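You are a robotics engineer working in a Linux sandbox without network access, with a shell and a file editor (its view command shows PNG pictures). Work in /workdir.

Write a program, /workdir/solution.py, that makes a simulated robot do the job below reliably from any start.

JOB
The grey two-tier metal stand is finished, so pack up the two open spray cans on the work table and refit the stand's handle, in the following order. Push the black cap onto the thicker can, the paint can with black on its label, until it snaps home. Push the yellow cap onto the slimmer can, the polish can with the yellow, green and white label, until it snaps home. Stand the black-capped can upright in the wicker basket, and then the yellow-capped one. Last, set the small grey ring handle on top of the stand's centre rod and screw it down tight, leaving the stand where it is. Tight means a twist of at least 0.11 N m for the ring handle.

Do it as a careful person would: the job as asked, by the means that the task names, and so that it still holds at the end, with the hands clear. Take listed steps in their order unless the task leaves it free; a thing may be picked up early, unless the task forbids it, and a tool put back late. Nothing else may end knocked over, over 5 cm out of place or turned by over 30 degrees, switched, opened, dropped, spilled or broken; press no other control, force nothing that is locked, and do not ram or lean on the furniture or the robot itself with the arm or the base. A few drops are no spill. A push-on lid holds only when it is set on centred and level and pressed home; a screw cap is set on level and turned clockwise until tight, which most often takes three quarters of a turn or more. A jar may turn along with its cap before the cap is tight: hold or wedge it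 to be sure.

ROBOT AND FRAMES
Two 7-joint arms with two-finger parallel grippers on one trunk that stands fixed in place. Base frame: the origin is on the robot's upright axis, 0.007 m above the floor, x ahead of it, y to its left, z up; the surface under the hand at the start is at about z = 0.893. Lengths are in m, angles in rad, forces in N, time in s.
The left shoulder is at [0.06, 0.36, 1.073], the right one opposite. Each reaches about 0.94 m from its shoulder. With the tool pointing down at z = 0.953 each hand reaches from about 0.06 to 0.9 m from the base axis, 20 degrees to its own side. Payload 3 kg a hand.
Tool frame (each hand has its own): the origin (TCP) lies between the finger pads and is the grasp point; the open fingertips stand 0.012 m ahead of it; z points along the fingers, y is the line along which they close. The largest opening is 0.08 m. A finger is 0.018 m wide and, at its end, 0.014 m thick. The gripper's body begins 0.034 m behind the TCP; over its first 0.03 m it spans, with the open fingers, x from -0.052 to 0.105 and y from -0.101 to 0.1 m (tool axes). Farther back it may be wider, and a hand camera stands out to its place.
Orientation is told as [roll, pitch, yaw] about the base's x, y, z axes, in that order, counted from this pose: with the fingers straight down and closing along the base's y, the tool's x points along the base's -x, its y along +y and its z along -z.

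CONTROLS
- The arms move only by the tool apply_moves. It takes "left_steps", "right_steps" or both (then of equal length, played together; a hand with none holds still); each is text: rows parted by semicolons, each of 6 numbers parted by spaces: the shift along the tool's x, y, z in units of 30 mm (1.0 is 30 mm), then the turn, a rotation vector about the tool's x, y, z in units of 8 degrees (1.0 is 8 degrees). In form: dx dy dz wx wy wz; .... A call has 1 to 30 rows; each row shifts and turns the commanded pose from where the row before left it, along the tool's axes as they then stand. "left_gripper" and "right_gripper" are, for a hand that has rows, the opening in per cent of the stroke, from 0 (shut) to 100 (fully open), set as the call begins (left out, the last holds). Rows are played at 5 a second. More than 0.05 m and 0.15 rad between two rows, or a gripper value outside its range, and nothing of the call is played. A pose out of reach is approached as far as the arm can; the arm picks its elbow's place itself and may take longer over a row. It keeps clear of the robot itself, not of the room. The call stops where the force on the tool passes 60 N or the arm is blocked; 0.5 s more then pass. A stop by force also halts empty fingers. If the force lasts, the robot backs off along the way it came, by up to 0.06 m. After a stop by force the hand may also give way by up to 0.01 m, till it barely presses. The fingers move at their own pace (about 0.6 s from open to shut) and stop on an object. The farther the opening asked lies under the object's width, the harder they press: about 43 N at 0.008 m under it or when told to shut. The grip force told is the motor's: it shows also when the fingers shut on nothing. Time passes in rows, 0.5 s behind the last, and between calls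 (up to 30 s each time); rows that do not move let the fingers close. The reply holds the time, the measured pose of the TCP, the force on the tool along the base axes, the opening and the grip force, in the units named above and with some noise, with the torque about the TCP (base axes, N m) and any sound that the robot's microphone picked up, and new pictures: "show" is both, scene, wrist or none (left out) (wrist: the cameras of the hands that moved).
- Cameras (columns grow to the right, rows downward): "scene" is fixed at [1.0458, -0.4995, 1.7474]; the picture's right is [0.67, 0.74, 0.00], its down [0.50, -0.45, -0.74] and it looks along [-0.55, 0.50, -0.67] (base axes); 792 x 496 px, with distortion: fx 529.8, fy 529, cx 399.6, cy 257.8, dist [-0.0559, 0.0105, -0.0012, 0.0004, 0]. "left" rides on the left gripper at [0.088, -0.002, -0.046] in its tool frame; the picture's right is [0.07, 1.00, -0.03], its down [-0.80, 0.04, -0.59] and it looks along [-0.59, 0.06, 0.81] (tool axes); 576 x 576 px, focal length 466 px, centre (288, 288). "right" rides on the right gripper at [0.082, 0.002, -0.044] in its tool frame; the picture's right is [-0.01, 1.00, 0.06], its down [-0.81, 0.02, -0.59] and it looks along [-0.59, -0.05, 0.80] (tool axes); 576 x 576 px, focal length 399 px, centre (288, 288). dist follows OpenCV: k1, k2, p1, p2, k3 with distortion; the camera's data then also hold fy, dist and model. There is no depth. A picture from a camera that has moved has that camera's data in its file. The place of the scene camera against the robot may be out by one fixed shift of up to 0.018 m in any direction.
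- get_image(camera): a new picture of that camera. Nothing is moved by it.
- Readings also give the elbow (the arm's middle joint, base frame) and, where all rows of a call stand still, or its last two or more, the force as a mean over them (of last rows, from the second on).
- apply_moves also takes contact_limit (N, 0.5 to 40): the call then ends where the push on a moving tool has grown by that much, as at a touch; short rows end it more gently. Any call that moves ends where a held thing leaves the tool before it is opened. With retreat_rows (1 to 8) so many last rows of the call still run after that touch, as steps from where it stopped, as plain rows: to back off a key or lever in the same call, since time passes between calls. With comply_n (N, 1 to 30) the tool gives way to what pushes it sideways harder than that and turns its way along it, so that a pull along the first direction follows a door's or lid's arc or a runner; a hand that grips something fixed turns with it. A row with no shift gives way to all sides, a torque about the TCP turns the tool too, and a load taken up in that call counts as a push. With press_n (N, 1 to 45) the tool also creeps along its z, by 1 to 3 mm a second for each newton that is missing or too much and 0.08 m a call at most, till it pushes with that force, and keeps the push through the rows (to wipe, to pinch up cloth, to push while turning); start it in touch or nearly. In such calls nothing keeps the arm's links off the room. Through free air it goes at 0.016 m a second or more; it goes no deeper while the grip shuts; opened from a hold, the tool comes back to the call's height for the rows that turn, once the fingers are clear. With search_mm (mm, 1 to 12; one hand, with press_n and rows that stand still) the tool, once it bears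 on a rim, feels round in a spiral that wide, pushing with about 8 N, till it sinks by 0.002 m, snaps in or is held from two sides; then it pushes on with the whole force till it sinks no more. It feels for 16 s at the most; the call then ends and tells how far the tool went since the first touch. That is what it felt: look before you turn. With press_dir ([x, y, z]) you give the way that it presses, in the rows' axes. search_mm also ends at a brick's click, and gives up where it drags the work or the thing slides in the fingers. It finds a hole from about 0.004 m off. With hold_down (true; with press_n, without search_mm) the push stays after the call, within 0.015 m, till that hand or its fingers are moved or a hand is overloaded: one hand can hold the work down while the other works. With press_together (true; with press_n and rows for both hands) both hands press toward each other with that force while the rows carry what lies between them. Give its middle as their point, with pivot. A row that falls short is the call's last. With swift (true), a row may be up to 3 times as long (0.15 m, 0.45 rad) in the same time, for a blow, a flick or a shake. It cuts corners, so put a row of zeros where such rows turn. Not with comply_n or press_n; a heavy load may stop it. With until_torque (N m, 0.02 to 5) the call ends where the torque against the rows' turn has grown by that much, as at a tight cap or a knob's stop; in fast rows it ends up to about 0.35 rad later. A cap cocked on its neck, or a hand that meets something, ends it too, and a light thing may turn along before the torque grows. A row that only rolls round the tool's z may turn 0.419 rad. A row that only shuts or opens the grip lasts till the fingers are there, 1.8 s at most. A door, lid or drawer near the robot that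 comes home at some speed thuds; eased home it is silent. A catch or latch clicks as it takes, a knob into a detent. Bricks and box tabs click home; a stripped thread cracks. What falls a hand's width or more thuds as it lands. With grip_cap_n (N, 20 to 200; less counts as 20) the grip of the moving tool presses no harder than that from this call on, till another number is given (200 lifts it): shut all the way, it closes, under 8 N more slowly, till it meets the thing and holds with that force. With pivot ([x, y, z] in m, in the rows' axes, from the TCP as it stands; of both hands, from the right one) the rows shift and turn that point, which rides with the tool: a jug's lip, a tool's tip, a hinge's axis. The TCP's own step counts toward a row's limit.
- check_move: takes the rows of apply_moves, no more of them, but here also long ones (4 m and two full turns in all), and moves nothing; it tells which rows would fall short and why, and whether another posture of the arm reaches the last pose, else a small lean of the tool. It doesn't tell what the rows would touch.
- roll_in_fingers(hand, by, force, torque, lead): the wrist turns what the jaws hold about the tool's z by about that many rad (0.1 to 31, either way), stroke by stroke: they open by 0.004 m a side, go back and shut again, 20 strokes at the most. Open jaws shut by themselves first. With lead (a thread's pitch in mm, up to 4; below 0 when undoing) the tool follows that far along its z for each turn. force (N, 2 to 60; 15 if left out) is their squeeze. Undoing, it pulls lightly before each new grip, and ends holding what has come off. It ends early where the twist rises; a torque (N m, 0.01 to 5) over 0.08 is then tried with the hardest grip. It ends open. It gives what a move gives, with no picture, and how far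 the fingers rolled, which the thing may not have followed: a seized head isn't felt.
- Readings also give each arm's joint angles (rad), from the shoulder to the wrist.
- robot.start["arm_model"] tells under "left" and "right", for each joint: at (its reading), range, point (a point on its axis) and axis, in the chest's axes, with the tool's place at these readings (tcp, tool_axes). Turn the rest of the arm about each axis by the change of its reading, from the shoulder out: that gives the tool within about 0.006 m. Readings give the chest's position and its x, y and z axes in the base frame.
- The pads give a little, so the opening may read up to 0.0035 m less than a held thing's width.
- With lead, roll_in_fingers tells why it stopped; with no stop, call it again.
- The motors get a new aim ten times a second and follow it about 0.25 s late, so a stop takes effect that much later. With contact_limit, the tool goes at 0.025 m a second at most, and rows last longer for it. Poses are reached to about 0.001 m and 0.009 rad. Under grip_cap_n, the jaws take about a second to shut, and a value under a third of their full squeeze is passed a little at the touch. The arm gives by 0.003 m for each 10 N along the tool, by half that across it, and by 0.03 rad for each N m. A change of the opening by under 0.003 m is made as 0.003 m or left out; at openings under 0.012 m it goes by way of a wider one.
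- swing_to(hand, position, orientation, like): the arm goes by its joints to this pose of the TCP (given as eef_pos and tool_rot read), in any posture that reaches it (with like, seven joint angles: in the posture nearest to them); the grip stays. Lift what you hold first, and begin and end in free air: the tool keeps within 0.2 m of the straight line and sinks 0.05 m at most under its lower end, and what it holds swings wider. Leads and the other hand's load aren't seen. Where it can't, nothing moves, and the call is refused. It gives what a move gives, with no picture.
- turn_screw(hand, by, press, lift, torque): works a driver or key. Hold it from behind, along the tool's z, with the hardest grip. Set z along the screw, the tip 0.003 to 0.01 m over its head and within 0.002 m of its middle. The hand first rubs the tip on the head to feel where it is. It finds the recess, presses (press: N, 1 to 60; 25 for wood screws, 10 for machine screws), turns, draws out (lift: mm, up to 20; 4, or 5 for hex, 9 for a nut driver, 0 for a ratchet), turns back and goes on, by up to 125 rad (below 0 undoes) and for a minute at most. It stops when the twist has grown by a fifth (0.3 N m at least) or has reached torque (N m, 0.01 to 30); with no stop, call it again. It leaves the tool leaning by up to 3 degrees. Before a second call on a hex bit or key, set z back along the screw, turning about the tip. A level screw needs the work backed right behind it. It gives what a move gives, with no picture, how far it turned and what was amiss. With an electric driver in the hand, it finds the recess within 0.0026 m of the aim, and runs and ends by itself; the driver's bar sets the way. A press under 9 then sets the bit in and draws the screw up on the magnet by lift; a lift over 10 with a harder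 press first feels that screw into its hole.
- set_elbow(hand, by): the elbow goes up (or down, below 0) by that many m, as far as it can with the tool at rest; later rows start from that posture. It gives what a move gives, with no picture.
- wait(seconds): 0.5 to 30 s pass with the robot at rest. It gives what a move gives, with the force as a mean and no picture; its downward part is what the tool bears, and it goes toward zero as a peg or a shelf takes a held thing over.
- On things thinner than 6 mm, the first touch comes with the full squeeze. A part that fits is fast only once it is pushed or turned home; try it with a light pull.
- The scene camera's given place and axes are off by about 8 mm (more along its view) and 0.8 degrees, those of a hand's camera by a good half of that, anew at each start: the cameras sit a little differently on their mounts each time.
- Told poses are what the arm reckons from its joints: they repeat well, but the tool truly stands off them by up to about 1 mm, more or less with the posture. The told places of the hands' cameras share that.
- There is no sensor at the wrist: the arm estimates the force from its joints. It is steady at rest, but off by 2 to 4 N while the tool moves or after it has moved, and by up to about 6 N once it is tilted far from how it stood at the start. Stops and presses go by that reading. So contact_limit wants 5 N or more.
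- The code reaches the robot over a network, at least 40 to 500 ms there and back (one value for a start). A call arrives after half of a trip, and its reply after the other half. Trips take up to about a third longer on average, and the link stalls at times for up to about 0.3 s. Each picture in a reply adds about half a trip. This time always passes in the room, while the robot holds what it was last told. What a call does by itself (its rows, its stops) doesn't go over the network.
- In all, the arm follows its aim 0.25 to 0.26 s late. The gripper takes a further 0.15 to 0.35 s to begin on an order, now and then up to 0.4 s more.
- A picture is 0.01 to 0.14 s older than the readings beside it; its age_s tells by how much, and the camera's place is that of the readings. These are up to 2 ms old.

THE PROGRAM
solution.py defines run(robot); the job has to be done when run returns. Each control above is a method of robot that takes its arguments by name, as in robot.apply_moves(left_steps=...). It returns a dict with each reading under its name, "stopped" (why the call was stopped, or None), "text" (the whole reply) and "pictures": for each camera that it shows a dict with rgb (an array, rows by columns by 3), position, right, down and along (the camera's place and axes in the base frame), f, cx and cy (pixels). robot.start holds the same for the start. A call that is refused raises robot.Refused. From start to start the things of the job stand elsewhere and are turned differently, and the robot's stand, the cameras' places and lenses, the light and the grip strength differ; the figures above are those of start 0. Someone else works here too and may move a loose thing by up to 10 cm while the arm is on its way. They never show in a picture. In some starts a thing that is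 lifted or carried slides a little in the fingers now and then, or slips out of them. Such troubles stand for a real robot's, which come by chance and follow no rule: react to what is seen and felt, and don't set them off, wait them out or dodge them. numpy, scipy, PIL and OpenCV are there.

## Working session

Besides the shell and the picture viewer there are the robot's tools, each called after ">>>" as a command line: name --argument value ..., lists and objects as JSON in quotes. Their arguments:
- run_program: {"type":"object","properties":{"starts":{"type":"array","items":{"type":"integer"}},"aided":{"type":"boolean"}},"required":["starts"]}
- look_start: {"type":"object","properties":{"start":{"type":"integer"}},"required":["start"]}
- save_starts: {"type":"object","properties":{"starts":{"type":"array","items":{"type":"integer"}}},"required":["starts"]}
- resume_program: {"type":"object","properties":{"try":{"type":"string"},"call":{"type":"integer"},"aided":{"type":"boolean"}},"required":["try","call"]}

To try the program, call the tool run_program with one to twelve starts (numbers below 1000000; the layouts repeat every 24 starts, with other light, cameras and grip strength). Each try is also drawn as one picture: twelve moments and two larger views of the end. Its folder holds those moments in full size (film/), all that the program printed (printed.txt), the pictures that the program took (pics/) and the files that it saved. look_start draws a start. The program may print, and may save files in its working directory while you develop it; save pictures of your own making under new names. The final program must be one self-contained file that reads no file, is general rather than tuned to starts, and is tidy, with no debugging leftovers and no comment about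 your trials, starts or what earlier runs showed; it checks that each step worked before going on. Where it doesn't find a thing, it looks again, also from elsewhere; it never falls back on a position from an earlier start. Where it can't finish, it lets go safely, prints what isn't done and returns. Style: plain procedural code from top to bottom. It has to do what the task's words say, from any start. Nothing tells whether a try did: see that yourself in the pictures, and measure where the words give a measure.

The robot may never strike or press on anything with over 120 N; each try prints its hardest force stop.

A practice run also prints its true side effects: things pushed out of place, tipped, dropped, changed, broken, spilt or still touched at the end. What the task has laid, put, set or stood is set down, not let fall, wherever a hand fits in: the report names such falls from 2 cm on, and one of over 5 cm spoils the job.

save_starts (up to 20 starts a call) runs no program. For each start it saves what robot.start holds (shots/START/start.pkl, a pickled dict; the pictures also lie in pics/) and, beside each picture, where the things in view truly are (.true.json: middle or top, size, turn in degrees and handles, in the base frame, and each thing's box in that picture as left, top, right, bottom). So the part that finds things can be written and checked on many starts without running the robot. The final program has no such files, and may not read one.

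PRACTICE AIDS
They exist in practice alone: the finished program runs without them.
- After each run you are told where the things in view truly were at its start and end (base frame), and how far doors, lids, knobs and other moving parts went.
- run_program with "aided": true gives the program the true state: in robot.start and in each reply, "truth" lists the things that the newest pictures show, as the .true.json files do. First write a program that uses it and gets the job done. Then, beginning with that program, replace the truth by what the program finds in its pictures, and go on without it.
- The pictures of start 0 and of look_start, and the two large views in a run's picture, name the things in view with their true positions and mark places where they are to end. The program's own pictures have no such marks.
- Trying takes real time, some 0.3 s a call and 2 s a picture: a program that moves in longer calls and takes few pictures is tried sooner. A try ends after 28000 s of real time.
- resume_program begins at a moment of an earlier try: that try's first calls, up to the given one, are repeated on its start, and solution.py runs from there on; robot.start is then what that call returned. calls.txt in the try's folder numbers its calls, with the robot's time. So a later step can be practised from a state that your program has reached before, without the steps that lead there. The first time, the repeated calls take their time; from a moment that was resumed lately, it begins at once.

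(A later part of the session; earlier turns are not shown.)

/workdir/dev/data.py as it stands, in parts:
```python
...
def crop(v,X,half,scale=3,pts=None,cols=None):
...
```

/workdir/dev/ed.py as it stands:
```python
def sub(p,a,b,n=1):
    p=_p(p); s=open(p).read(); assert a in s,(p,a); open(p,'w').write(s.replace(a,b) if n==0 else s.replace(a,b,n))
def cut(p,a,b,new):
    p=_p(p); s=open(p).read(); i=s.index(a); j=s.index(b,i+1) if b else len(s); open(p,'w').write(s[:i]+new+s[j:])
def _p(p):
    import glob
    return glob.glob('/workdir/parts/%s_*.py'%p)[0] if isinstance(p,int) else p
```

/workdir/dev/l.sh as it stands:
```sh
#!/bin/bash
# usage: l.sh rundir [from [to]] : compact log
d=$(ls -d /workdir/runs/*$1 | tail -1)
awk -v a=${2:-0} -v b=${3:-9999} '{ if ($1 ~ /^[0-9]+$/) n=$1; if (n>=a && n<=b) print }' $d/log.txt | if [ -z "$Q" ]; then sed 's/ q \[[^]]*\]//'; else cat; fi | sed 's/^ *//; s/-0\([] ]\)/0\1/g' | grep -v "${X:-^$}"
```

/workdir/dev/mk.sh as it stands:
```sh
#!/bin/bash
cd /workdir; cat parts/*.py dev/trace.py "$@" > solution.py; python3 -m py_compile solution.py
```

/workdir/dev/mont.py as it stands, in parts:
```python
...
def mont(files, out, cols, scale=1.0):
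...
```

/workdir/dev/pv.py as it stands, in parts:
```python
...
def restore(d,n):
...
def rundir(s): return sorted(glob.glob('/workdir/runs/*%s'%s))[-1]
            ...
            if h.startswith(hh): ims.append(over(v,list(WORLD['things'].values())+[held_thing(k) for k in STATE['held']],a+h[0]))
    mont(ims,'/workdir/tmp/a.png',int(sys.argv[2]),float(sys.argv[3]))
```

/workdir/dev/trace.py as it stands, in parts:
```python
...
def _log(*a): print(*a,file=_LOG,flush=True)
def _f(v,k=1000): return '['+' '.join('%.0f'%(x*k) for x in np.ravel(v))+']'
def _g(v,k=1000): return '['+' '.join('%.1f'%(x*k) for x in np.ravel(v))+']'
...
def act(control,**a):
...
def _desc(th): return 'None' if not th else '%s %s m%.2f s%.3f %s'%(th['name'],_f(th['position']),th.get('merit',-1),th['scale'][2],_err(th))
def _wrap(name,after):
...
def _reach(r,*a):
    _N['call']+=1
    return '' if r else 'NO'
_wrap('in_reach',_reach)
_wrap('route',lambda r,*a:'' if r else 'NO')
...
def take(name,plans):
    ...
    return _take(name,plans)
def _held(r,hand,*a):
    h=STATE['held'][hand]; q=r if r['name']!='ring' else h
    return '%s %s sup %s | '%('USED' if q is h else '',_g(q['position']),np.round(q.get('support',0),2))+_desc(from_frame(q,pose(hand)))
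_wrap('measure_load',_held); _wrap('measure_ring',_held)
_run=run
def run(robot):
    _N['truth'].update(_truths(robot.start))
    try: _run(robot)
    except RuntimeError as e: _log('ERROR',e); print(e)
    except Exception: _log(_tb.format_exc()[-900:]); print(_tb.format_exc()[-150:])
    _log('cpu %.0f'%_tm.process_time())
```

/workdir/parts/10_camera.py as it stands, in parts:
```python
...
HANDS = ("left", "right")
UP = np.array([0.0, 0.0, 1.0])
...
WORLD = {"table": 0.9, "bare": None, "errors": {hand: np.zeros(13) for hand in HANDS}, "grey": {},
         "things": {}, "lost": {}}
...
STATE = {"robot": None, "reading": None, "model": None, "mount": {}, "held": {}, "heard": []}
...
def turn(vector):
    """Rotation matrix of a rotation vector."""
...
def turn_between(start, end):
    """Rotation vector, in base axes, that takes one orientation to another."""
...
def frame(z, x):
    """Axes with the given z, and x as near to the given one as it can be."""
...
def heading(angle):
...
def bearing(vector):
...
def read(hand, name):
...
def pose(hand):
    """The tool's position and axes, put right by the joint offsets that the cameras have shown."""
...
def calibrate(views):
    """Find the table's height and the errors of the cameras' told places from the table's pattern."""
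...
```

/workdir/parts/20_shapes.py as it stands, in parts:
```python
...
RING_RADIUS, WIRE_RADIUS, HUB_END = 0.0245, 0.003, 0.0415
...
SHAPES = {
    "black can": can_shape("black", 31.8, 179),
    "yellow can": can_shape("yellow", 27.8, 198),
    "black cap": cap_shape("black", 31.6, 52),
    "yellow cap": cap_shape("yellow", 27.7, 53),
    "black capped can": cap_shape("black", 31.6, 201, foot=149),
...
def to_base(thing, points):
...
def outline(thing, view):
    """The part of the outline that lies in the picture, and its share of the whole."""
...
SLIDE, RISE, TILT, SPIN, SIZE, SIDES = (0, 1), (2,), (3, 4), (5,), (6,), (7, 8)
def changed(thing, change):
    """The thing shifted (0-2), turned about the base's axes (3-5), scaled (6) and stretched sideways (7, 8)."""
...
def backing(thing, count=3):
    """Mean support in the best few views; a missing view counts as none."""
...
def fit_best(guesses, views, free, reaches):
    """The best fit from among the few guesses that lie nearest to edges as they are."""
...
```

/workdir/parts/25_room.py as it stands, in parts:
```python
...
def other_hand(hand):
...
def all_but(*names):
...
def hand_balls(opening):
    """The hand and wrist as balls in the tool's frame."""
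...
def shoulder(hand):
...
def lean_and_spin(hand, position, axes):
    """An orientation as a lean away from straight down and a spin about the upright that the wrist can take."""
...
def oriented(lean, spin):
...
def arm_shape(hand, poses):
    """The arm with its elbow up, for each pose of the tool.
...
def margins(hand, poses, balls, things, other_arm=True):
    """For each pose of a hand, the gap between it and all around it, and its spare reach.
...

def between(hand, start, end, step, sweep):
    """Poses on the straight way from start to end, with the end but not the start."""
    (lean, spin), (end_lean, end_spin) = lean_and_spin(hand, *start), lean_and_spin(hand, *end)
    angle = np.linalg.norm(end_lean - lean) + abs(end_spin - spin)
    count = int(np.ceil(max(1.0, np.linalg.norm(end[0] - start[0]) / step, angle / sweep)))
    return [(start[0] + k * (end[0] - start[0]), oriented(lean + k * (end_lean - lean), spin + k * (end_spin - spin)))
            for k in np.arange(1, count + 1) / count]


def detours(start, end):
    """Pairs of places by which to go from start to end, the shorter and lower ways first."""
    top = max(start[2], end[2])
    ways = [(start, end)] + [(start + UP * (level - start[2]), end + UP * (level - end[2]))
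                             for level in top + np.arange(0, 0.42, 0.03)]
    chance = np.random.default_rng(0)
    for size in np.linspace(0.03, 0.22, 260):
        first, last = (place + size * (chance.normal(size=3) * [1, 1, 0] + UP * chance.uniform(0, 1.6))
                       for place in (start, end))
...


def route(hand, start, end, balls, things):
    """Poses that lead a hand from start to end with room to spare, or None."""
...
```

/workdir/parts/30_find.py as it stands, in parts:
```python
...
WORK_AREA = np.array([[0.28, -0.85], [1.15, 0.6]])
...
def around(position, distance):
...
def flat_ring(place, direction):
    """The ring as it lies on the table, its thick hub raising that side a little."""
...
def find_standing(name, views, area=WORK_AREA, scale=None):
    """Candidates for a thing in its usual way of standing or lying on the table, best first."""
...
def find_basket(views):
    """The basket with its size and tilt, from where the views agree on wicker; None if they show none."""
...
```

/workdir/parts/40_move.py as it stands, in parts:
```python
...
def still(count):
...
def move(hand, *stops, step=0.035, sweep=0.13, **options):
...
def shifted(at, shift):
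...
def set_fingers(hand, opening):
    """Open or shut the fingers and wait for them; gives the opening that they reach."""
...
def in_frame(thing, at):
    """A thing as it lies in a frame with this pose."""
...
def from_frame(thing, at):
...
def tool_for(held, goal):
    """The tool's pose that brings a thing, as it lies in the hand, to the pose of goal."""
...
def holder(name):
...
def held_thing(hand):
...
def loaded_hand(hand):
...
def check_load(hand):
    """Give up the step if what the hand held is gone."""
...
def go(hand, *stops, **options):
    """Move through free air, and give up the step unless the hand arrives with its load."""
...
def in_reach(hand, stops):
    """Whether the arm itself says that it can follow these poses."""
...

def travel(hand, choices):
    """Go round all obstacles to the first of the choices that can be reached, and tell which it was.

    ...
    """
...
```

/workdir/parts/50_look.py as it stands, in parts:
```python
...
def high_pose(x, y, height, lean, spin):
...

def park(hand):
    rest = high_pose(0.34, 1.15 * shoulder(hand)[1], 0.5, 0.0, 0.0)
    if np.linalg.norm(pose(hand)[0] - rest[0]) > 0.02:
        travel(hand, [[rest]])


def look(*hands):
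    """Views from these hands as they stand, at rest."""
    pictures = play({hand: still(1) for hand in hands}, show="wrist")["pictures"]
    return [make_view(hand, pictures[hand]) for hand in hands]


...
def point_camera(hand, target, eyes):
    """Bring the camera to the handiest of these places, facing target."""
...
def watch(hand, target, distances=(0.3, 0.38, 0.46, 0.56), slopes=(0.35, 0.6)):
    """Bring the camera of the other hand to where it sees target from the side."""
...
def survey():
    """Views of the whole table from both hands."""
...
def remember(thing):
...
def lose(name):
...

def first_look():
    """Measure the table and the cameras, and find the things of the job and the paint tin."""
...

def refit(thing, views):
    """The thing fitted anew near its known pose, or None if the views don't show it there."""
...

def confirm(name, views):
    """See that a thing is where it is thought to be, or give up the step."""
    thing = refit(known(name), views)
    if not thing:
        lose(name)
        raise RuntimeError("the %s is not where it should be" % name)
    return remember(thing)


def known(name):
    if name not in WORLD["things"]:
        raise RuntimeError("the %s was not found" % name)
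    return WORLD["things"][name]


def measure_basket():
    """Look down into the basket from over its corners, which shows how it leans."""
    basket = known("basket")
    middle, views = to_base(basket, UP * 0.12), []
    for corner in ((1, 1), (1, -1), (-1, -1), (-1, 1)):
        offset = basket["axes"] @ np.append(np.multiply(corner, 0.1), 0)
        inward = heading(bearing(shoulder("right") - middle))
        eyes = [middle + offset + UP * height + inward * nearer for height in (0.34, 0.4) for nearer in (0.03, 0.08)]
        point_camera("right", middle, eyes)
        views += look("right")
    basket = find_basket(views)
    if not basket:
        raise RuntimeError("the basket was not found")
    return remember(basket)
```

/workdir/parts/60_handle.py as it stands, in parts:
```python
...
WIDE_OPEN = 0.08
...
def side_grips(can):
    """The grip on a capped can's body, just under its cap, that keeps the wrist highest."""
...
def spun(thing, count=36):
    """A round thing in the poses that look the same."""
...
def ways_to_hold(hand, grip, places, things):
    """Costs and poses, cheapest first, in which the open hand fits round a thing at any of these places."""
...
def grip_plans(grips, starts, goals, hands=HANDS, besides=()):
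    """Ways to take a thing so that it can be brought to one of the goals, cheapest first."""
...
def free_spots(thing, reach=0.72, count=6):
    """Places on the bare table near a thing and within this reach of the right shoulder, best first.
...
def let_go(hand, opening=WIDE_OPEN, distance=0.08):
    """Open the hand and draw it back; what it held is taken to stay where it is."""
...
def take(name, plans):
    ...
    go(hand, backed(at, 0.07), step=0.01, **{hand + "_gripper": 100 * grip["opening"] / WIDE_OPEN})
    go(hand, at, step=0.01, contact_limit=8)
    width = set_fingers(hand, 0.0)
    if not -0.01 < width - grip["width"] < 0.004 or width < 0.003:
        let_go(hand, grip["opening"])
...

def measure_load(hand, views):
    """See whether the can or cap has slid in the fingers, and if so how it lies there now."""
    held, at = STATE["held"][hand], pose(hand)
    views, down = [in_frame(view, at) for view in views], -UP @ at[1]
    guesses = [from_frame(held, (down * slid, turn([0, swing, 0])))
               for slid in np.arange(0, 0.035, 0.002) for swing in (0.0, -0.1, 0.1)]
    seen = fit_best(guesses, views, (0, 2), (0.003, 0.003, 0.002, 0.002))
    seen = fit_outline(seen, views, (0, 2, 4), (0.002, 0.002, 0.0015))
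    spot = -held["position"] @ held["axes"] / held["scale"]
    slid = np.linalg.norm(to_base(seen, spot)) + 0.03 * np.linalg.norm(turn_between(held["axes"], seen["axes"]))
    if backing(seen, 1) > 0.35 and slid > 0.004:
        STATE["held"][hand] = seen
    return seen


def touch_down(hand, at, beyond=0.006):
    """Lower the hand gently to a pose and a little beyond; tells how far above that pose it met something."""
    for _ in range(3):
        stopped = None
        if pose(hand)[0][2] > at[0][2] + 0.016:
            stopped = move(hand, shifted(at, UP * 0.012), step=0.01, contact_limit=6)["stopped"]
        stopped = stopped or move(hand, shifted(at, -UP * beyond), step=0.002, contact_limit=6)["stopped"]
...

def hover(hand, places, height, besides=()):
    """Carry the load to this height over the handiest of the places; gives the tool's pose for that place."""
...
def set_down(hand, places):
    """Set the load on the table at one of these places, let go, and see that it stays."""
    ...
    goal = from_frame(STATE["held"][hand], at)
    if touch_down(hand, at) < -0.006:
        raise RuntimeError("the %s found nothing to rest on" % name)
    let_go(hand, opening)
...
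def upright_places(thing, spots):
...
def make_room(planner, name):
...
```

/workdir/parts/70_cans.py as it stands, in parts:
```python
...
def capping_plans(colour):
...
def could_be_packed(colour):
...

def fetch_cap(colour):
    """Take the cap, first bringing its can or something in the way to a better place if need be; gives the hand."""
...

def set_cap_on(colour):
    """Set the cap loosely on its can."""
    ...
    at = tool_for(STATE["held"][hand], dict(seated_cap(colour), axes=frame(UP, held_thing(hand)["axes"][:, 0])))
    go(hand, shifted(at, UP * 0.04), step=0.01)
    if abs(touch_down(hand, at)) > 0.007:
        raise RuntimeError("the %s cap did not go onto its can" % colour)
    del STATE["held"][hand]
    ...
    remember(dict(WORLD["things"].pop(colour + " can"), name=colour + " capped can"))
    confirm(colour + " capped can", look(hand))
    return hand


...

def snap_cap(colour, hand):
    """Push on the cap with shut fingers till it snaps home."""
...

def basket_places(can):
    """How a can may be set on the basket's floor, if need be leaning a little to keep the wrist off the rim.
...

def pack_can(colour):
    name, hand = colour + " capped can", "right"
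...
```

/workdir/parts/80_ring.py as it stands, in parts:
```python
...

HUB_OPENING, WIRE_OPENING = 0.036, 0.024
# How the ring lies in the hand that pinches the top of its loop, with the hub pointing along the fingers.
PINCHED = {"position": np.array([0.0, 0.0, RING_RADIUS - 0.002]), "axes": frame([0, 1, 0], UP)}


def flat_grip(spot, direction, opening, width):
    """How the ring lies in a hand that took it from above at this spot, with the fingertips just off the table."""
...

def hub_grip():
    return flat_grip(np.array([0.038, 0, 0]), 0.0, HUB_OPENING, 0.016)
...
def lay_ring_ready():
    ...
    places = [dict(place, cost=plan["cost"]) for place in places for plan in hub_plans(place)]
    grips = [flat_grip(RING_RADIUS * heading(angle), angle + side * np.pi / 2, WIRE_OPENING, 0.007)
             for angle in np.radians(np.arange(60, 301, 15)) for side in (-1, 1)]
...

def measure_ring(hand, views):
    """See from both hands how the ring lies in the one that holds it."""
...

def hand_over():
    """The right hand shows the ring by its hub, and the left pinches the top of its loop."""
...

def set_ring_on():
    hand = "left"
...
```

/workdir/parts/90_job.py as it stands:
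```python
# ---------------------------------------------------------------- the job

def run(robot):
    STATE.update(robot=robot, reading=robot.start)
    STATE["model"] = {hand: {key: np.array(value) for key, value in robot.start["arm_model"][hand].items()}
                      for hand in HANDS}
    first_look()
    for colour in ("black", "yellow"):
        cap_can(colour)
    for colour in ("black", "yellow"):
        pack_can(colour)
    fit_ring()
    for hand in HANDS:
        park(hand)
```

```bash
cd /workdir/dev && cat > /tmp/e.py <<'EOF'
from ed import *
# ---- room
cut(25,'def between(','def detours(','''def between(hand, start, end, step, sweep):
    """Poses on the straight way from start to end, with the end but not the start.

    Where the two differ mainly by a turn about the upright, the tool's lean turns along, so that a load stays level.
    """
    (lean, spin), (end_lean, end_spin) = lean_and_spin(hand, *start), lean_and_spin(hand, *end)
    along = UP * (end_spin - spin)
    along *= abs(end_spin - spin) < 1.8 and np.linalg.norm(end_lean - turn(along) @ lean) < 0.25
    change = turn(-along) @ end_lean - lean
    angle = np.linalg.norm(change) + abs(end_spin - spin)
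    count = int(np.ceil(max(1.0, np.linalg.norm(end[0] - start[0]) / step, angle / sweep)))
    return [(start[0] + k * (end[0] - start[0]),
             oriented(turn(k * along) @ (lean + k * change), spin + k * (end_spin - spin)))
            for k in np.arange(1, count + 1) / count]


''')
cut(25,'def route(','',
'''def route(hand, start, end, balls, wanted):
    """Poses that lead a hand from start to end, if it can be with the room that is wanted; None if there are none."""
    (first_gap, last_gap), spare = margins(hand, [start, end], balls, all_but())
    for room in (wanted, 0.025, 0.012):
        for first, last in detours(start[0], end[0]):
            stops = [start, (first, start[1]), (last, end[1]), end]
            for leg in (1, 0, 2):
                poses = between(hand, stops[leg], stops[leg + 1], 0.025, 0.25)
                gaps, spares = margins(hand, poses, balls, all_but())
                gone, left = (np.array([np.linalg.norm(at[0] - tip[0]) for at in poses]) for tip in (start, end))
                needed = np.minimum(room, np.minimum(first_gap + 5 * room * gone, last_gap + 5 * room * left) - 0.006)
                needed = np.maximum(needed, min(first_gap, last_gap, 0.006) - 0.001)
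                if np.any(gaps < needed) or spares.min() < min(0.0, spare.min()) - 0.002:
                    break
            else:
                return stops[1:]
    return None


''')
# ---- move
cut(40,'def travel(','','''def raise_elbow(hand):
    """Bring the elbow back up if it has drifted to one side."""
    if np.linalg.norm(read(hand, "elbow") - arm_shape(hand, [pose(hand)])[0][0, :2, :3].mean(axis=0)) > 0.06:
        act("set_elbow", hand=hand, by=0.1)


def rise(hand, height):
    """Go straight up by this much, or as far as the arm and the things over the hand allow."""
    poses = [shifted(pose(hand), UP * part) for part in np.linspace(0, height, 12)]
    gaps, spares = margins(hand, poses, loaded_hand(hand), all_but())
    free = np.logical_and.accumulate((gaps > min(gaps[0] - 0.002, 0.01)) & (spares >= min(spares[0], 0)))
    move(hand, poses[free.sum() - 1], step=0.015)
    check_load(hand)


def travel(hand, choices):
    """Go round all obstacles to the first of the choices that can be reached, and tell which it was.

    A choice is a list of poses: the hand goes to the first, and must be able to go on through the rest.
    """
    room, step = (0.035, 0.025) if hand in STATE["held"] else (0.06, 0.04)
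    raise_elbow(hand)
    for index, poses in enumerate(choices[:12]):
        stops = route(hand, pose(hand), poses[0], loaded_hand(hand), room)
        if stops and in_reach(hand, stops + poses[1:]):
            go(hand, *stops, step=step)
            return index
    raise RuntimeError("the %s hand finds no free way" % hand)


''')
# ---- look
cut(50,'def park(','def look(','''def park(hand):
    """Bring the hand up beside its shoulder, and the arm into its usual posture."""
    rest = high_pose(0.34, 1.15 * shoulder(hand)[1], 0.5, 0.0, 0.0)
    if np.linalg.norm(pose(hand)[0] - rest[0]) > 0.02:
        travel(hand, [[rest]])
    if np.abs(read(hand, "joint angles")[[2, 4]]).max() > 0.3:
        act("swing_to", hand=hand, position=read(hand, "eef_pos").tolist(),
            orientation=read(hand, "tool_rot").tolist(), like=[0, -0.3, 0, 1.6, 0, 1.9, 0])


''')
cut(50,'def first_look(','def refit(','''def seek(name, views, area=WORK_AREA):
    """Look for a thing in these views, and remember it if it is there."""
    sized = [things[key] for key in (name, name.replace("cap", "can"))
             for things in (WORLD["things"], WORLD["lost"]) if key in things]
    scale = sized[0]["scale"] if sized else 1.0 if name == "stand" else None
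    found = [find_basket(views)] if name == "basket" else find_standing(name, views, area, scale)
    if found and found[0] and found[0]["merit"] > 0.55:
        remember(found[0])


def first_look():
    """Measure the table and the cameras, and find the things of the job and the paint tin."""
    views = look(*HANDS) + survey()
    if not calibrate(views):
        raise RuntimeError("the table's height could not be measured")
    for view in views[-2:]:
        STATE["mount"][view["hand"]] = in_frame({key: view[key] for key in ("position", "axes")}, pose(view["hand"]))
    names = ("basket", "stand", "tin", "yellow can", "black can", "yellow cap", "black cap", "ring")
    for name in names:
        seek(name, views)
    for name in names:
        if name != "tin":
            known(name)


''')
cut(50,'def confirm(','def measure_basket(','''def confirm(name, views):
    """See that a thing is where it is thought to be, or give up the step."""
    thing = refit(known(name), views)
    if not thing:
        lose(name)
        raise RuntimeError("the %s is not where it should be" % name)
    return remember(thing)


def look_round(middle):
    """Views of a place on the table from high up on several sides, by the nearer of the free hands."""
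    hand = min(HANDS, key=lambda side: np.linalg.norm(shoulder(side) - middle) + 9 * (side in STATE["held"]))
    for side in HANDS:
        if side not in STATE["held"] and pose(side)[0][2] < WORLD["table"] + 0.3:
            rise(side, WORLD["table"] + 0.33 - pose(side)[0][2])
    if other_hand(hand) not in STATE["held"]:
        park(other_hand(hand))
    towards, views = bearing(shoulder(hand) - middle), []
    for sideways in (-0.2, 0.0, 0.2):
        eyes = [middle + heading(towards) * nearer + heading(towards + np.pi / 2) * sideways + UP * height
                for nearer in (0.2, 0.3, 0.42) for height in (0.44, 0.5)]
        try:
            point_camera(hand, middle + UP * 0.05, eyes)
        except RuntimeError:
            continue
        views += look(hand)
    return views


def known(name):
    """A thing's pose; if that isn't known, it is searched for, first where it was last and then all over."""
    places = [(0.62, -0.15), (0.62, 0.2), (0.85, 0.0), (0.85, -0.35), (0.6, -0.55), (0.7, 0.4)]
    if name in WORLD["lost"]:
        last = WORLD["lost"][name]["position"][:2]
        places = [last] + sorted(places, key=lambda place: np.linalg.norm(place - last))
    for place in places:
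        if name in WORLD["things"]:
            break
        middle = np.append(place, WORLD["table"])
        views = look_round(middle)
        if views:
            seek(name, views, around(middle, 0.28))
    if name not in WORLD["things"]:
        raise LookupError("the %s was not found" % name)
    return WORLD["things"][name]


''')
sub(50,'''    if not basket:
        raise RuntimeError("the basket was not found")
''','''    if not basket or np.linalg.norm(to_base(basket, UP * 0.12) - middle) > 0.15:
        lose("basket")
        raise RuntimeError("the basket is not where it should be")
''')
# ---- handle
sub(60,'''    go(hand, at, step=0.01, contact_limit=8)
    width = set_fingers(hand, 0.0)
''','''    stopped = move(hand, at, step=0.01, contact_limit=8)["stopped"]
    width = 0.0 if stopped and np.linalg.norm(pose(hand)[0] - at[0]) > 0.003 else set_fingers(hand, 0.0)
''')
cut(60,'def measure_load(','def touch_down(','''def measure_load(hand, views):
    """See whether the load has slid or swung in the fingers, and if so how it lies there now."""
    held, at = STATE["held"][hand], pose(hand)
    views, down = [in_frame(view, at) for view in views], -UP @ at[1] * [1, 0, 1]
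    farthest, widest = (0.014, 0.6) if held["name"] == "ring" else (0.035, 0.24)
    reaches = (0.003, 0.003, 0.002, 0.002, 0.0015)
    slides = [down * slid for slid in np.arange(0, farthest, 0.002)]
    seen = fit_best([from_frame(held, (slide, np.eye(3))) for slide in slides], views, (0, 2), reaches)
    swung = fit_best([seen] + [from_frame(held, (slide, turn([0, swing, 0])))
                               for slide in slides for swing in np.linspace(-widest, widest, 12)],
                     views, (0, 2, 4), reaches)
    if swung["support"].sum() > seen["support"].sum() + 0.12:
        seen = swung
    spot = -held["position"] @ held["axes"] / held["scale"]
    slid = np.linalg.norm(to_base(seen, spot)) + 0.03 * np.linalg.norm(turn_between(held["axes"], seen["axes"]))
    if backing(seen, 1) > 0.35 and (slid > 0.004 or held["name"] == "ring"):
        STATE["held"][hand] = seen
    return held_thing(hand)


''')
cut(60,'def touch_down(','def hover(','''def touch_down(hand, at, leeway):
    """Lower the hand gently till it meets something; tells whether it did so within leeway of this pose."""
    for _ in range(3):
        stopped = None
        if pose(hand)[0][2] > at[0][2] + 0.016:
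            stopped = move(hand, shifted(at, UP * 0.012), step=0.01, contact_limit=6)["stopped"]
        stopped = stopped or move(hand, shifted(at, -UP * (leeway + 0.005)), step=0.002, contact_limit=6)["stopped"]
        check_load(hand)
        if not stopped or pose(hand)[0][2] < at[0][2] + 0.004 or read(hand, "contact_force")[2] > 5:
            break
    return bool(stopped) and abs(pose(hand)[0][2] - at[0][2]) < leeway


''')
sub(60,'''    if touch_down(hand, at) < -0.006:
        raise''','''    if not touch_down(hand, at, 0.015):
        rise(hand, 0.03)
        raise''')
# ---- cans
cut(70,'def fetch_cap(','def set_cap_on(','''def handy_plans(colour):
    """The plans for capping that are easy on the arm and leave the can where it can be taken up."""
    return [plan for plan in capping_plans(colour) if plan["cost"] < 2.0] if could_be_packed(colour) else []


def fetch_cap(colour):
    """Take the cap, first bringing its can or something in the way to a better place if need be; gives the hand."""
    for name in (colour + " can", colour + " cap"):
        known(name)
    plans = make_room(lambda: handy_plans(colour), colour + " can")
    return take(colour + " cap", plans or make_room(lambda: capping_plans(colour), colour + " can"))


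''')
sub(70,'''    if abs(touch_down(hand, at)) > 0.007:
''','''    if not touch_down(hand, at, 0.007):
        rise(hand, 0.06)
''')
cut(70,'def snap_cap(','def basket_places(','''def snap_cap(colour):
    """Push on the cap with shut fingers till it snaps home."""
    can = known(colour + " capped can")
    plans = [(cost + np.linalg.norm(pose(hand)[0] - at[0]), hand, at) for hand in HANDS for grip in fingertip_grips(can)
             for cost, at in ways_to_hold(hand, grip, spun(can), all_but(can["name"]))[:3]]
    if not plans:
        raise RuntimeError("no hand can get at the %s cap" % colour)
    plans.sort(key=lambda plan: plan[0])
    hand = plans[0][1]
    ways = [at for _, side, at in plans if side == hand]
    if margins(hand, ways[:1], hand_balls(0.0), [])[0][0] < 0.06:
        park(other_hand(hand))
    set_fingers(hand, 0.0)
    at = ways[travel(hand, [[shifted(at, UP * 0.02), at] for at in ways])]
    touched = touch_down(hand, at, 0.01)
    for force in (25, 45):
        if touched and "snap" not in STATE["heard"]:
            press(hand, force, still(10))
    if touched and "snap" not in STATE["heard"]:
        move(hand, shifted(pose(hand), -UP * 0.002), step=0.0005)
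    move(hand, shifted(pose(hand), UP * 0.045), step=0.005)
    set_fingers(hand, WIDE_OPEN)
    if "snap" not in STATE["heard"]:
        lose(can["name"])
        raise RuntimeError("the %s cap did not snap home" % colour)


def cap_can(colour):
    if not any(colour + " capped can" in WORLD[kind] for kind in ("things", "lost")):
        set_cap_on(colour)
    if "snap" not in STATE["heard"]:
        snap_cap(colour)


''')
sub(70,'''    go(hand, shifted(at, UP * 0.04), step=0.01)
''','''    go(hand, shifted(at, UP * 0.04), step=0.01)
    STATE["heard"] = []
''')
sub(70,'''    confirm(colour + " capped can", look(hand))
    return hand
''','''    if "pop" in STATE["heard"]:
        STATE["heard"] = []
    confirm(colour + " capped can", look(hand))
''')
cut(70,'def pack_can(','','''def packing_plans(name):
    can = known(name)
    return grip_plans(side_grips(can), spun(can), basket_places(can), ("right",))


def pack_can(colour):
    name, hand = colour + " capped can", "right"
    known(name)
    park("left")
    measure_basket()
    take(name, make_room(lambda: packing_plans(name), name))
    at = hover(hand, basket_places(STATE["held"][hand]), 0.1)
    goal = from_frame(STATE["held"][hand], at)
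    watch(hand, goal["position"] + UP * 0.15, (0.42, 0.5, 0.58, 0.66), (0.5, 0.8))
    can = measure_load(hand, look(*HANDS))
    at = tool_for(STATE["held"][hand], dict(goal, axes=frame(goal["axes"][:, 2], can["axes"][:, 0])))
    if not touch_down(hand, at, 0.015):
        rise(hand, 0.1)
        raise RuntimeError("the %s did not come to stand on the basket's floor" % name)
    let_go(hand)
    remember(dict(known(name), axes=known("basket")["axes"]))
    views = look(hand)
    rise(hand, 0.12)
    confirm(name, views)


''')
# ---- ring
cut(80,'def flat_grip(','def hub_grip(','''def flat_grip(spot, direction, opening, width, tilt=0.0):
    """How the ring lies in a hand that took it from above at this spot, with the fingertips just off the table."""
    ring = flat_ring((0, 0), 0.0)
    height = WORLD["table"] + 0.0015 + 0.012 * np.cos(tilt) + 0.008 * abs(np.sin(tilt))
    axes = frame(-UP, heading(direction)) @ turn([0, tilt, 0])
    position = np.append(to_base(ring, spot)[:2] - 0.009 * axes[:2, 2], height)
    return dict(in_frame(ring, (position, axes)), opening=opening, width=width)


''')
cut(80,'    grips = [flat_grip(RING_RADIUS','def hand_over(','''    for tilts in ((0.0,), (-0.2, 0.2), (-0.45, 0.45)):
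        grips = [flat_grip(RING_RADIUS * heading(angle), angle + side * np.pi / 2, WIRE_OPENING, 0.007, tilt)
                 for angle in np.radians(np.arange(60, 301, 15)) for side in (-1, 1) for tilt in tilts]
        plans = grip_plans(grips, [ring], places)
        if plans:
            break
    set_down(take("ring", plans), places)


''')
sub(80,'measure_ring(','measure_load(',0)
cut(80,'def set_ring_on(','','''def set_ring_on(hand):
    """Lower the ring onto the rod, with its loop facing the other hand's camera."""
    top = to_base(known("stand"), UP * SHAPES["stand"]["height"])
    towards = bearing(shoulder("right") - top)
    over = top + UP * (HUB_END + RING_RADIUS + 0.025)
    travel(hand, [[(over, oriented([0, 0, 0], towards + np.pi / 2 + spin))] for spin in (0.0, 0.3, -0.3)])
    point_camera("right", top + UP * 0.03, [top + heading(towards + angle) * away + UP * height
                                            for angle in (-0.2, 0, 0.2) for away in (0.24, 0.3, 0.38)
                                            for height in (0.08, 0.14)])
    views = look(*HANDS)
    measure_load(hand, views)
    confirm("stand", views)
    at = on_rod(hand)
    go(hand, shifted(at, UP * 0.012), step=0.005, sweep=0.05)
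    if not touch_down(hand, at, 0.006):
        rise(hand, 0.04)
        raise RuntimeError("the ring missed the rod")


def roll(hand, angle, sweep, **options):
    """Turn the tool clockwise about the stand's rod; tells whether the twist stopped it."""
    start, axis = pose(hand), known("stand")["position"]
    stops = [(axis + turn(-UP * part) @ (start[0] - axis), turn(-UP * part) @ start[1])
             for part in np.linspace(0, angle, int(abs(angle) / sweep) + 2)[1:]]
    return "torque" in (move(hand, *stops, sweep=1.0, **options)["stopped"] or "")


def screw_to(hand, spin):
    """Turn the ring on till the tool has this spin; tells whether it came tight before that.

    The push keeps the light stand from turning along. One rise of the twist may be noise; three in a row are not.
    """
    rises = 0
    for _ in range(30):
        remaining = lean_and_spin(hand, *pose(hand))[1] - spin
        if rises == 3 or (remaining < 0.05 and not rises):
            break
        press(hand, SCREW_PUSH, still(4))
        angle, sweep = (0.14, 0.02) if rises else (remaining, 0.1)
        rises = rises + 1 if roll(hand, angle, sweep, press_n=SCREW_PUSH, until_torque=TIGHT) else 0
    press(hand, 1, still(6))
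    return rises == 3


def thread_holds(hand):
    """Pull lightly on the ring, and see whether the stand follows."""
    start, heights = pose(hand), []
    for lift in (0.0, 0.006, 0.012):
        move(hand, shifted(start, UP * lift), step=0.002)
        guesses = [changed(known("stand"), np.eye(9)[2] * up) for up in np.arange(0, lift + 0.001, 0.002)]
        heights.append(fit_best(guesses, look(other_hand(hand)), RISE, (0.003, 0.002, 0.002))["position"][2])
        if lift and heights[-1] - heights[0] > 0.4 * lift:
            move(hand, start, step=0.002)
            return True
    return False


def screw_ring(hand):
    """Screw the ring down in half turns."""
    spin = lean_and_spin(hand, *pose(hand))[1] - 1.3
    tight = screw_to(hand, spin)
    if not thread_holds(hand):
        rise(hand, 0.03)
        raise RuntimeError("the ring's thread did not take")
    del STATE["held"][hand]
    for _ in range(10):
        if tight:
            break
        set_fingers(hand, WIDE_OPEN)
        middle = np.append(known("stand")["position"][:2], pose(hand)[0][2])
        move(hand, (middle, oriented([0, 0, 0], spin + np.pi)), sweep=0.14)
        if not 0.003 < set_fingers(hand, 0.0) < 0.012:
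            break
        tight = screw_to(hand, spin)
    let_go(hand, distance=0.05)
    if not tight:
        raise LookupError("the ring did not come tight")


def fit_ring():
    if not holder("ring"):
        if not any(plan["cost"] < 2.0 for plan in hub_plans(known("ring"))):
            lay_ring_ready()
        take("ring", hub_plans(known("ring")))
    if holder("ring") == "right":
        hand_over()
    set_ring_on("left")
    screw_ring("left")


''')
sub(80,'HUB_OPENING, WIRE_OPENING = 0.036, 0.024\n','HUB_OPENING, WIRE_OPENING = 0.036, 0.024\nSCREW_PUSH, TIGHT = 16, 0.22\n')
open('/workdir/parts/90_job.py','w').write('''# ---------------------------------------------------------------- the job

def put_aside(hand):
    """Set what the hand holds on a free spot of the table."""
    load = held_thing(hand)
    spots = free_spots(dict(load, position=np.append(load["position"][:2], WORLD["table"])), count=3)
    if load["name"] == "ring":
        set_down(hand, [flat_ring(spot, angle) for spot in spots for angle in np.arange(0, 6.2, np.pi / 8)])
    else:
        set_down(hand, upright_places(load, spots))


def persist(step, arguments, kept=None):
    """Do a step, and take it up again when it is given up; a hand first puts aside all but the kept thing."""
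    for remaining in range(6, -1, -1):
        try:
            for hand, load in list(STATE["held"].items()):
                if load["name"] != kept or load["opening"] == WIRE_OPENING:
                    put_aside(hand)
            return step(*arguments)
        except (RuntimeError, STATE["robot"].Refused) as trouble:
            if not remaining:
                raise LookupError(trouble) from trouble
            print("Trying again, since %s." % trouble)


def run(robot):
    STATE.update(robot=robot, reading=robot.start)
    STATE["model"] = {hand: {key: np.array(value) for key, value in robot.start["arm_model"][hand].items()}
                      for hand in HANDS}
    persist(first_look, ())
    for colour in ("black", "yellow"):
        persist(cap_can, (colour,), colour + " cap")
    for colour in ("black", "yellow"):
        persist(pack_can, (colour,))
    persist(fit_ring, (), "ring")
    for hand in HANDS:
        park(hand)
''')
T='/workdir/dev/trace.py'
cut(T,'def _held(','_run=run','''def _held(r,hand,*a):
    q=STATE['held'][hand]
    return '%s sup %s | '%(_g(q['position']),np.round(q.get('support',0),2))+_desc(r)
_wrap('measure_load',_held)
_wrap('thread_holds',lambda r,*a:str(r))
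_print=print
def print(*a,**k):
    if 'file' not in k: _print('PRINT',*a,file=_LOG,flush=True)
    _print(*a,**k)
''')
sub(T,"except RuntimeError as e: _log('ERROR',e); print(e)","except (KeyError,IndexError): _log(_tb.format_exc()[-900:]); print(_tb.format_exc()[-150:])\n    except (RuntimeError,LookupError) as e: print('ERROR',e)")
sub(T,"    return '' if r else 'NO'\n_wrap('in_reach'","    return '' if r else 'NO '+_f(a[1][-1][0])+_f(a[1][-1][1][:,2],100)+_f(a[1][-1][1][:,0],100)\n_wrap('in_reach'")
EOF
PYTHONPATH=. python3 /tmp/e.py && cd .. && dev/mk.sh
```

```text
(no output)
```

>>> run_program --starts '[48,49,50,51,52,53]' --aided true

```text
start 48: the program ran to its end; ended at 420 s after 192 calls; force stops 0; side effects: spray paint is still touched; picture: runs/026_start48/film.png
truly, at the start (base frame, m): spray can middle [0.857, -0.113, 0.984], turned 68.0 degrees; furniture polish can middle [0.667, 0.19, 0.997], turned -24.0 degrees; wicker basket top [0.588, -0.272, 0.9], turned -177.0 degrees; two-tier stand middle [0.562, 0.425, 1.043], turned 105.0 degrees; white paint lid middle [0.816, 0.261, 0.989], turned -163.0 degrees
truly, at the end (base frame, m): spray can middle [0.668, -0.001, 1.014], turned 165.0 degrees; furniture polish can middle [0.667, 0.19, 0.997], turned -24.0 degrees; wicker basket top [0.588, -0.272, 0.9], turned -177.0 degrees; two-tier stand middle [0.562, 0.425, 1.043], turned 105.0 degrees; lid middle [0.669, -0.001, 1.1], turned 50.0 degrees; lid middle [0.667, 0.19, 1.095], turned 50.0 degrees; white paint lid middle [0.816, 0.261, 0.989], turned -163.0 degrees; wicker basket middle [0.588, -0.272, 0.953], turned -177.0 degrees; white paint tin middle [0.816, 0.261, 0.94], turned -163.0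 degrees
Trying again, since the black capped can is not where it should be.
Trying again, since the black capped can did not come to stand on the basket's floor.
Trying again, since the black capped can found nothing to rest on.
Trying again, since the black capped can found nothing to rest on.
Trying again, since the black capped can found nothing to rest on.
Trying again, since the black capped can found nothing to rest on.
ERROR the black capped can found nothing to rest on

start 49: the program ran to its end; ended at 221 s after 109 calls; force stops 0; side effects: polish aerosol/cap is still touched; picture: runs/026_start49/film.png
truly, at the start (base frame, m): spray can middle [0.891, 0.033, 0.994], turned 164.0 degrees; furniture polish can middle [0.772, 0.085, 0.994], turned -106.0 degrees; wicker basket top [0.763, -0.52, 0.93], turned 76.0 degrees; two-tier stand middle [0.496, 0.433, 1.052], turned 179.0 degrees
truly, at the end (base frame, m): spray can middle [0.894, 0.033, 0.994], turned 164.0 degrees; furniture polish can middle [0.772, 0.085, 0.994], turned -106.0 degrees; wicker basket top [0.763, -0.52, 0.93], turned 76.0 degrees; two-tier stand middle [0.496, 0.433, 1.052], turned 179.0 degrees; lid middle [0.769, 0.083, 1.149], turned 16.0 degrees; lid middle [0.894, 0.033, 1.079], turned -29.0 degrees; white paint lid middle [0.928, 0.315, 0.999], turned 159.0 degrees; white paint tin middle [0.928, 0.315, 0.949], turned 159.0 degrees; ring handle middle [0.522, 0.233, 0.908], turned 139.0 degrees; zip bag middle [1.122, 0.178, 0.905], its own corners [[1.229, 0.114, 0.911], [1.176, 0.29, 0.91], [1.016, 0.243, 0.91], [1.069, 0.067, 0.91]], 100% lying open
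Trying again, since the yellow cap did not go onto its can.
Trying again, since the yellow cap did not go onto its can.
Trying again, since the yellow cap did not go onto its can.
Trying again, since the yellow cap did not go onto its can.
Trying again, since the yellow cap did not go onto its can.
Trying again, since the yellow cap did not go onto its can.
ERROR the yellow cap did not go onto its can

start 50: the program ran to its end; ended at 270 s after 126 calls; force stops 0; side effects: polish aerosol/cap is still touched; picture: runs/026_start50/film.png
truly, at the start (base frame, m): spray can middle [0.905, -0.229, 1.0], turned -53.0 degrees; furniture polish can middle [0.891, -0.093, 1.006], turned 41.0 degrees; wicker basket top [0.649, -0.576, 0.936], turned 55.0 degrees; two-tier stand middle [0.649, 0.356, 1.057], turned 100.0 degrees
truly, at the end (base frame, m): spray can middle [0.777, -0.278, 1.0], turned -124.0 degrees; furniture polish can middle [0.897, -0.1, 1.006], turned 40.0 degrees; wicker basket top [0.649, -0.576, 0.936], turned 55.0 degrees; two-tier stand middle [0.649, 0.356, 1.057], turned 100.0 degrees; lid middle [0.899, -0.102, 1.166], turned 115.0 degrees; lid middle [0.777, -0.278, 1.088], turned 111.0 degrees; white paint lid middle [0.886, 0.157, 1.003], turned -177.0 degrees; white paint tin middle [0.886, 0.157, 0.954], turned -177.0 degrees; wooden plaque middle [1.1, -0.227, 0.916], turned 98.0 degrees; zip bag middle [1.114, 0.056, 0.91], its own corners [[1.21, -0.022, 0.916], [1.182, 0.16, 0.915], [1.017, 0.134, 0.914], [1.046, -0.048, 0.915]], 100% lying open; pillar candle middle [1.119, -0.418, 0.966], turned 104.0 degrees; ring handle middle [0.552, 0.178, 0.913], turned 69.0 degrees
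Trying again, since the yellow cap did not go onto its can.
Trying again, since the yellow cap did not go onto its can.
Trying again, since the yellow cap did not go onto its can.
Trying again, since the yellow cap did not go onto its can.
Trying again, since the yellow cap did not go onto its can.
Trying again, since the yellow cap did not go onto its can.
ERROR the yellow cap did not go onto its can

start 51: the program ran to its end; ended at 225 s after 114 calls; force stops 0; side effects: polish aerosol/cap is still touched; picture: runs/026_start51/film.png
truly, at the start (base frame, m): spray can middle [0.934, -0.139, 0.989], turned -108.0 degrees; furniture polish can middle [0.799, -0.046, 1.002], turned 140.0 degrees; wicker basket top [0.545, -0.357, 0.91], turned 174.0 degrees; two-tier stand middle [0.608, 0.356, 1.052], turned -91.0 degrees
truly, at the end (base frame, m): spray can middle [0.934, -0.139, 0.989], turned -108.0 degrees; furniture polish can middle [0.799, -0.046, 1.002], turned 140.0 degrees; wicker basket top [0.545, -0.357, 0.91], turned 174.0 degrees; two-tier stand middle [0.608, 0.356, 1.052], turned -91.0 degrees; lid middle [0.799, -0.046, 1.168], turned -153.0 degrees; lid middle [0.934, -0.139, 1.07], turned -70.0 degrees; white paint lid middle [0.909, 0.093, 0.998], turned 88.0 degrees; white paint tin middle [0.909, 0.093, 0.949], turned 88.0 degrees; zip bag middle [1.073, 0.009, 0.905], its own corners [[1.165, -0.074, 0.911], [1.147, 0.109, 0.91], [0.981, 0.092, 0.909], [0.999, -0.09, 0.91]], 100% lying open; ring handle middle [0.517, 0.165, 0.908], turned 89.0 degrees
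Trying again, since the yellow cap did not go onto its can.
Trying again, since the yellow cap did not go onto its can.
Trying again, since the yellow cap did not go onto its can.
Trying again, since the yellow cap did not go onto its can.
Trying again, since the yellow cap did not go onto its can.
Trying again, since the yellow cap did not go onto its can.
ERROR the yellow cap did not go onto its can

start 52: the program ran to its end; ended at 479 s after 228 calls; force stops 0; side effects: none; picture: runs/026_start52/film.png
truly, at the start (base frame, m): spray can middle [0.903, -0.186, 0.979], turned 159.0 degrees; furniture polish can middle [0.787, 0.168, 0.981], turned -68.0 degrees; wicker basket top [0.626, -0.322, 0.899], turned -179.0 degrees; two-tier stand middle [0.72, 0.414, 1.04], turned 176.0 degrees
truly, at the end (base frame, m): spray can middle [0.551, -0.34, 0.987], turned 72.0 degrees; furniture polish can middle [0.788, 0.169, 0.981], turned -68.0 degrees; wicker basket top [0.626, -0.322, 0.899], turned -179.0 degrees; two-tier stand middle [0.72, 0.414, 1.04], turned 176.0 degrees; lid middle [0.551, -0.34, 1.07], turned 87.0 degrees; wicker basket middle [0.626, -0.322, 0.957], turned -179.0 degrees
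Trying again, since the yellow cap did not go onto its can.
Trying again, since the yellow cap did not go onto its can.
Trying again, since the black capped can is not where it should be.
Trying again, since no hand can get at the black capped can.
Trying again, since no hand can get at the black capped can.
Trying again, since no hand can get at the black capped can.
Trying again, since no hand can get at the black capped can.
Trying again, since no hand can get at the black capped can.
ERROR no hand can get at the black capped can

start 53: the program ran to its end; ended at 496 s after 213 calls; force stops 0; side effects: spray paint tipped; polish aerosol tipped; wicker basket was pushed out of place; picture: runs/026_start53/film.png
truly, at the start (base frame, m): spray can middle [0.673, 0.03, 0.977], turned -156.0 degrees; furniture polish can middle [0.837, 0.019, 0.996], turned 167.0 degrees; wicker basket top [0.717, -0.553, 0.92], turned 94.0 degrees; two-tier stand middle [0.499, 0.38, 1.043], turned -175.0 degrees; lid middle [0.59, -0.108, 0.917], turned 122.0 degrees
truly, at the end (base frame, m): spray can middle [0.604, -0.442, 0.989], turned 15.0 degrees; furniture polish can middle [0.72, -0.365, 1.003], turned 135.0 degrees; wicker basket top [0.736, -0.512, 0.918], turned 127.0 degrees; two-tier stand middle [0.499, 0.38, 1.043], turned -175.0 degrees; lid middle [0.558, -0.459, 1.05], turned -67.0 degrees
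Trying again, since the yellow capped can did not come to stand on the basket's floor.
Trying again, since the yellow capped can is not where it should be.
ERROR the yellow capped can was not found
```

```bash
cd /workdir && for s in 49 50 51; do n=$(dev/l.sh 026_start$s | grep -B30 -m1 PRINT | grep 'look<set_cap' | tail -1 | cut -d' ' -f1); echo "== $s"; dev/l.sh 026_start$s | grep 'take yellow'; dev/l.sh 026_start$s $n $((n+9)) | sed 's/<set_cap_on<cap_can//;s/<touch_down<set_cap_on//' | sed '/PRINT/q' | cut -c1-150; done; dev/l.sh 026_start51 | grep -B8 -m1 'heard' | sed 's/<cap_can//' | cut -c1-140
```

```text
== 49
take yellow cap l c0.7 t-30 l c0.7 t-30
51 t135 look r [505 -183 1330] [-8 -20 51] F [1 -3 -4] Tz0.21 w79.9
measure_load: [-26.5 0.0 33.3] sup [0.83 0.27] | yellow cap [767 81 1110] m-1.00 s0.920 err[-3.4 -2.6 -17.1] tilt 4.0/0 
remember: yellow can [771 85 903] m0.76 s0.920 err[-0.9 -0.2 0.2] tilt 0.0/0 
52 t137 go l [774 86 1139] [0 34 -140] F [-1 1 0] Tz0.27 w46.3
53 t140 touch_down l [774 87 1111] [0 34 -139] F [0 2 0] Tz0.32 w52.8
54 t143 touch_down l [773 87 1086] [0 34 -140] F [1 -1 0] Tz0.49 w52.8
55 t144 rise l [772 87 1146] [-1 34 -140] F [1 1 2] Tz0.25 w52.6
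PRINT Trying again, since the yellow cap did not go onto its can.
== 50
take yellow cap r c1.3 t-45 r c1.3 t-45
67 t174 look r [892 -95 1182] [0 45 170] F [-1 -2 0] Tz-0.03 w51.2
measure_load: [-33.2 0.0 33.1] sup [0.28 0.85] | yellow cap [892 -94 1134] m-1.00 s1.009 err[0.6 0.6 -12.6] tilt 0.1/0 
remember: yellow can [890 -92 905] m0.65 s1.009 err[-0.7 0.9 -1.1] tilt 0.0/0 
68 t177 go r [890 -92 1162] [-1 45 170] F [-1 -3 2] Tz0.09 w51.2
69 t179 touch_down r [891 -92 1132] [0 45 170] F [0 -1 1] Tz0.07 w58.0
70 t182 touch_down r [890 -93 1110] [0 45 170] F [0 -4 3] Tz0.26 w58.0
71 t184 rise r [890 -92 1168] [1 45 170] F [-1 -3 1] Tz-0.03 w58.0
PRINT Trying again, since the yellow cap did not go onto its can.
== 51
take yellow cap r c0.6 t-30 r c0.6 t-30
56 t144 look r [799 -47 1173] [0 30 160] F [0 1 1] Tz-0.13 w51.8
measure_load: [-28.3 0.0 44.4] sup [0.32 0.69] | yellow cap [796 -45 1121] m-1.00 s1.010 err[-4.3 2.2 -20.1] tilt 0.2/0 
remember: yellow can [799 -46 901] m0.93 s1.010 err[0.2 0.1 -0.8] tilt 0.0/0 
57 t146 go r [802 -48 1163] [0 30 160] F [-1 0 0] Tz-0.04 w51.8
58 t148 touch_down r [802 -48 1134] [0 30 160] F [0 1 1] Tz-0.11 w58.4
59 t151 touch_down r [802 -48 1110] [0 30 160] F [-1 1 1] Tz0.00 w58.4
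60 t153 rise r [802 -48 1169] [0 30 160] F [-1 -1 1] Tz-0.03 w58.4
PRINT Trying again, since the yellow cap did not go onto its can.
remember: black capped can [935 -139 901] m0.71 s0.973 err[1.4 0.4 -0.7] tilt 0.0/0 
31 t97 look<set_cap_on r [880 -141 1137] [0 45 180] F [-2 0 1] Tz-0.05 w79.9
remember: black capped can [934 -138 901] m1.00 s0.973 err[0.4 1.5 -0.7] tilt 0.0/0 
32 t99 set_fingers<snap_cap r [880 -141 1137] [0 45 180] F [-2 0 1] Tz-0.06 w0.0
34 t100 go<travel<snap_cap r [932 -139 1130] [0 45 178] F [-2 1 0] Tz-0.12 w0.0
35 t101 touch_down<snap_cap r [931 -139 1121] [0 45 178] F [-3 0 0] Tz0.02 w0.0
36 t104 touch_down<snap_cap r [931 -139 1112] [0 45 178] F [-2 0 2] Tz0.00 w0.0 STOP 9 (right hand): touch
37 t106 press<snap_cap r [930 -140 1111] [-1 46 178] F [-2 0 25] Tz-0.07 w0.0
38 t109 press<snap_cap r [928 -138 1110] [-1 47 177] F [-2 0 45] Tz-0.06 w0.0 heard: snap
```

```bash
cd /workdir/dev && cat > pc.py <<'EOF'
# usage: pc.py half cols run call[:hand]... : crops round the held thing (or NAME env), with its outline as believed before the picture
from pv import *
ims=[]; half=float(sys.argv[1])
for a in sys.argv[3:]:
    if 'start' in a: d=rundir(a); continue
    n,_,hh=a.partition(':')
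    for h,v in restore(d,int(n)).items():
        if not h.startswith(hh): continue
        th=WORLD['things'][os.environ['NAME']] if 'NAME' in os.environ else held_thing(list(STATE['held'])[0])
        c=to_base(th,UP*SHAPES[th['name']]['height']/2); px=half*v['f']/max(np.linalg.norm(c-v['position']),0.1)
        im=crop(v,c,px,140/px,to_base(th,outline(th,v)[0]))[:278,:278].copy(); cv2.putText(im,a+h[0],(5,20),0,0.6,(0,255,0),2); ims.append(im)
mont(ims,'/workdir/tmp/a.png',int(sys.argv[2]),1.0)
EOF
python3 pc.py 0.07 3 026_start49 51 026_start50 67 026_start51 56
```

```text
(no output)
```

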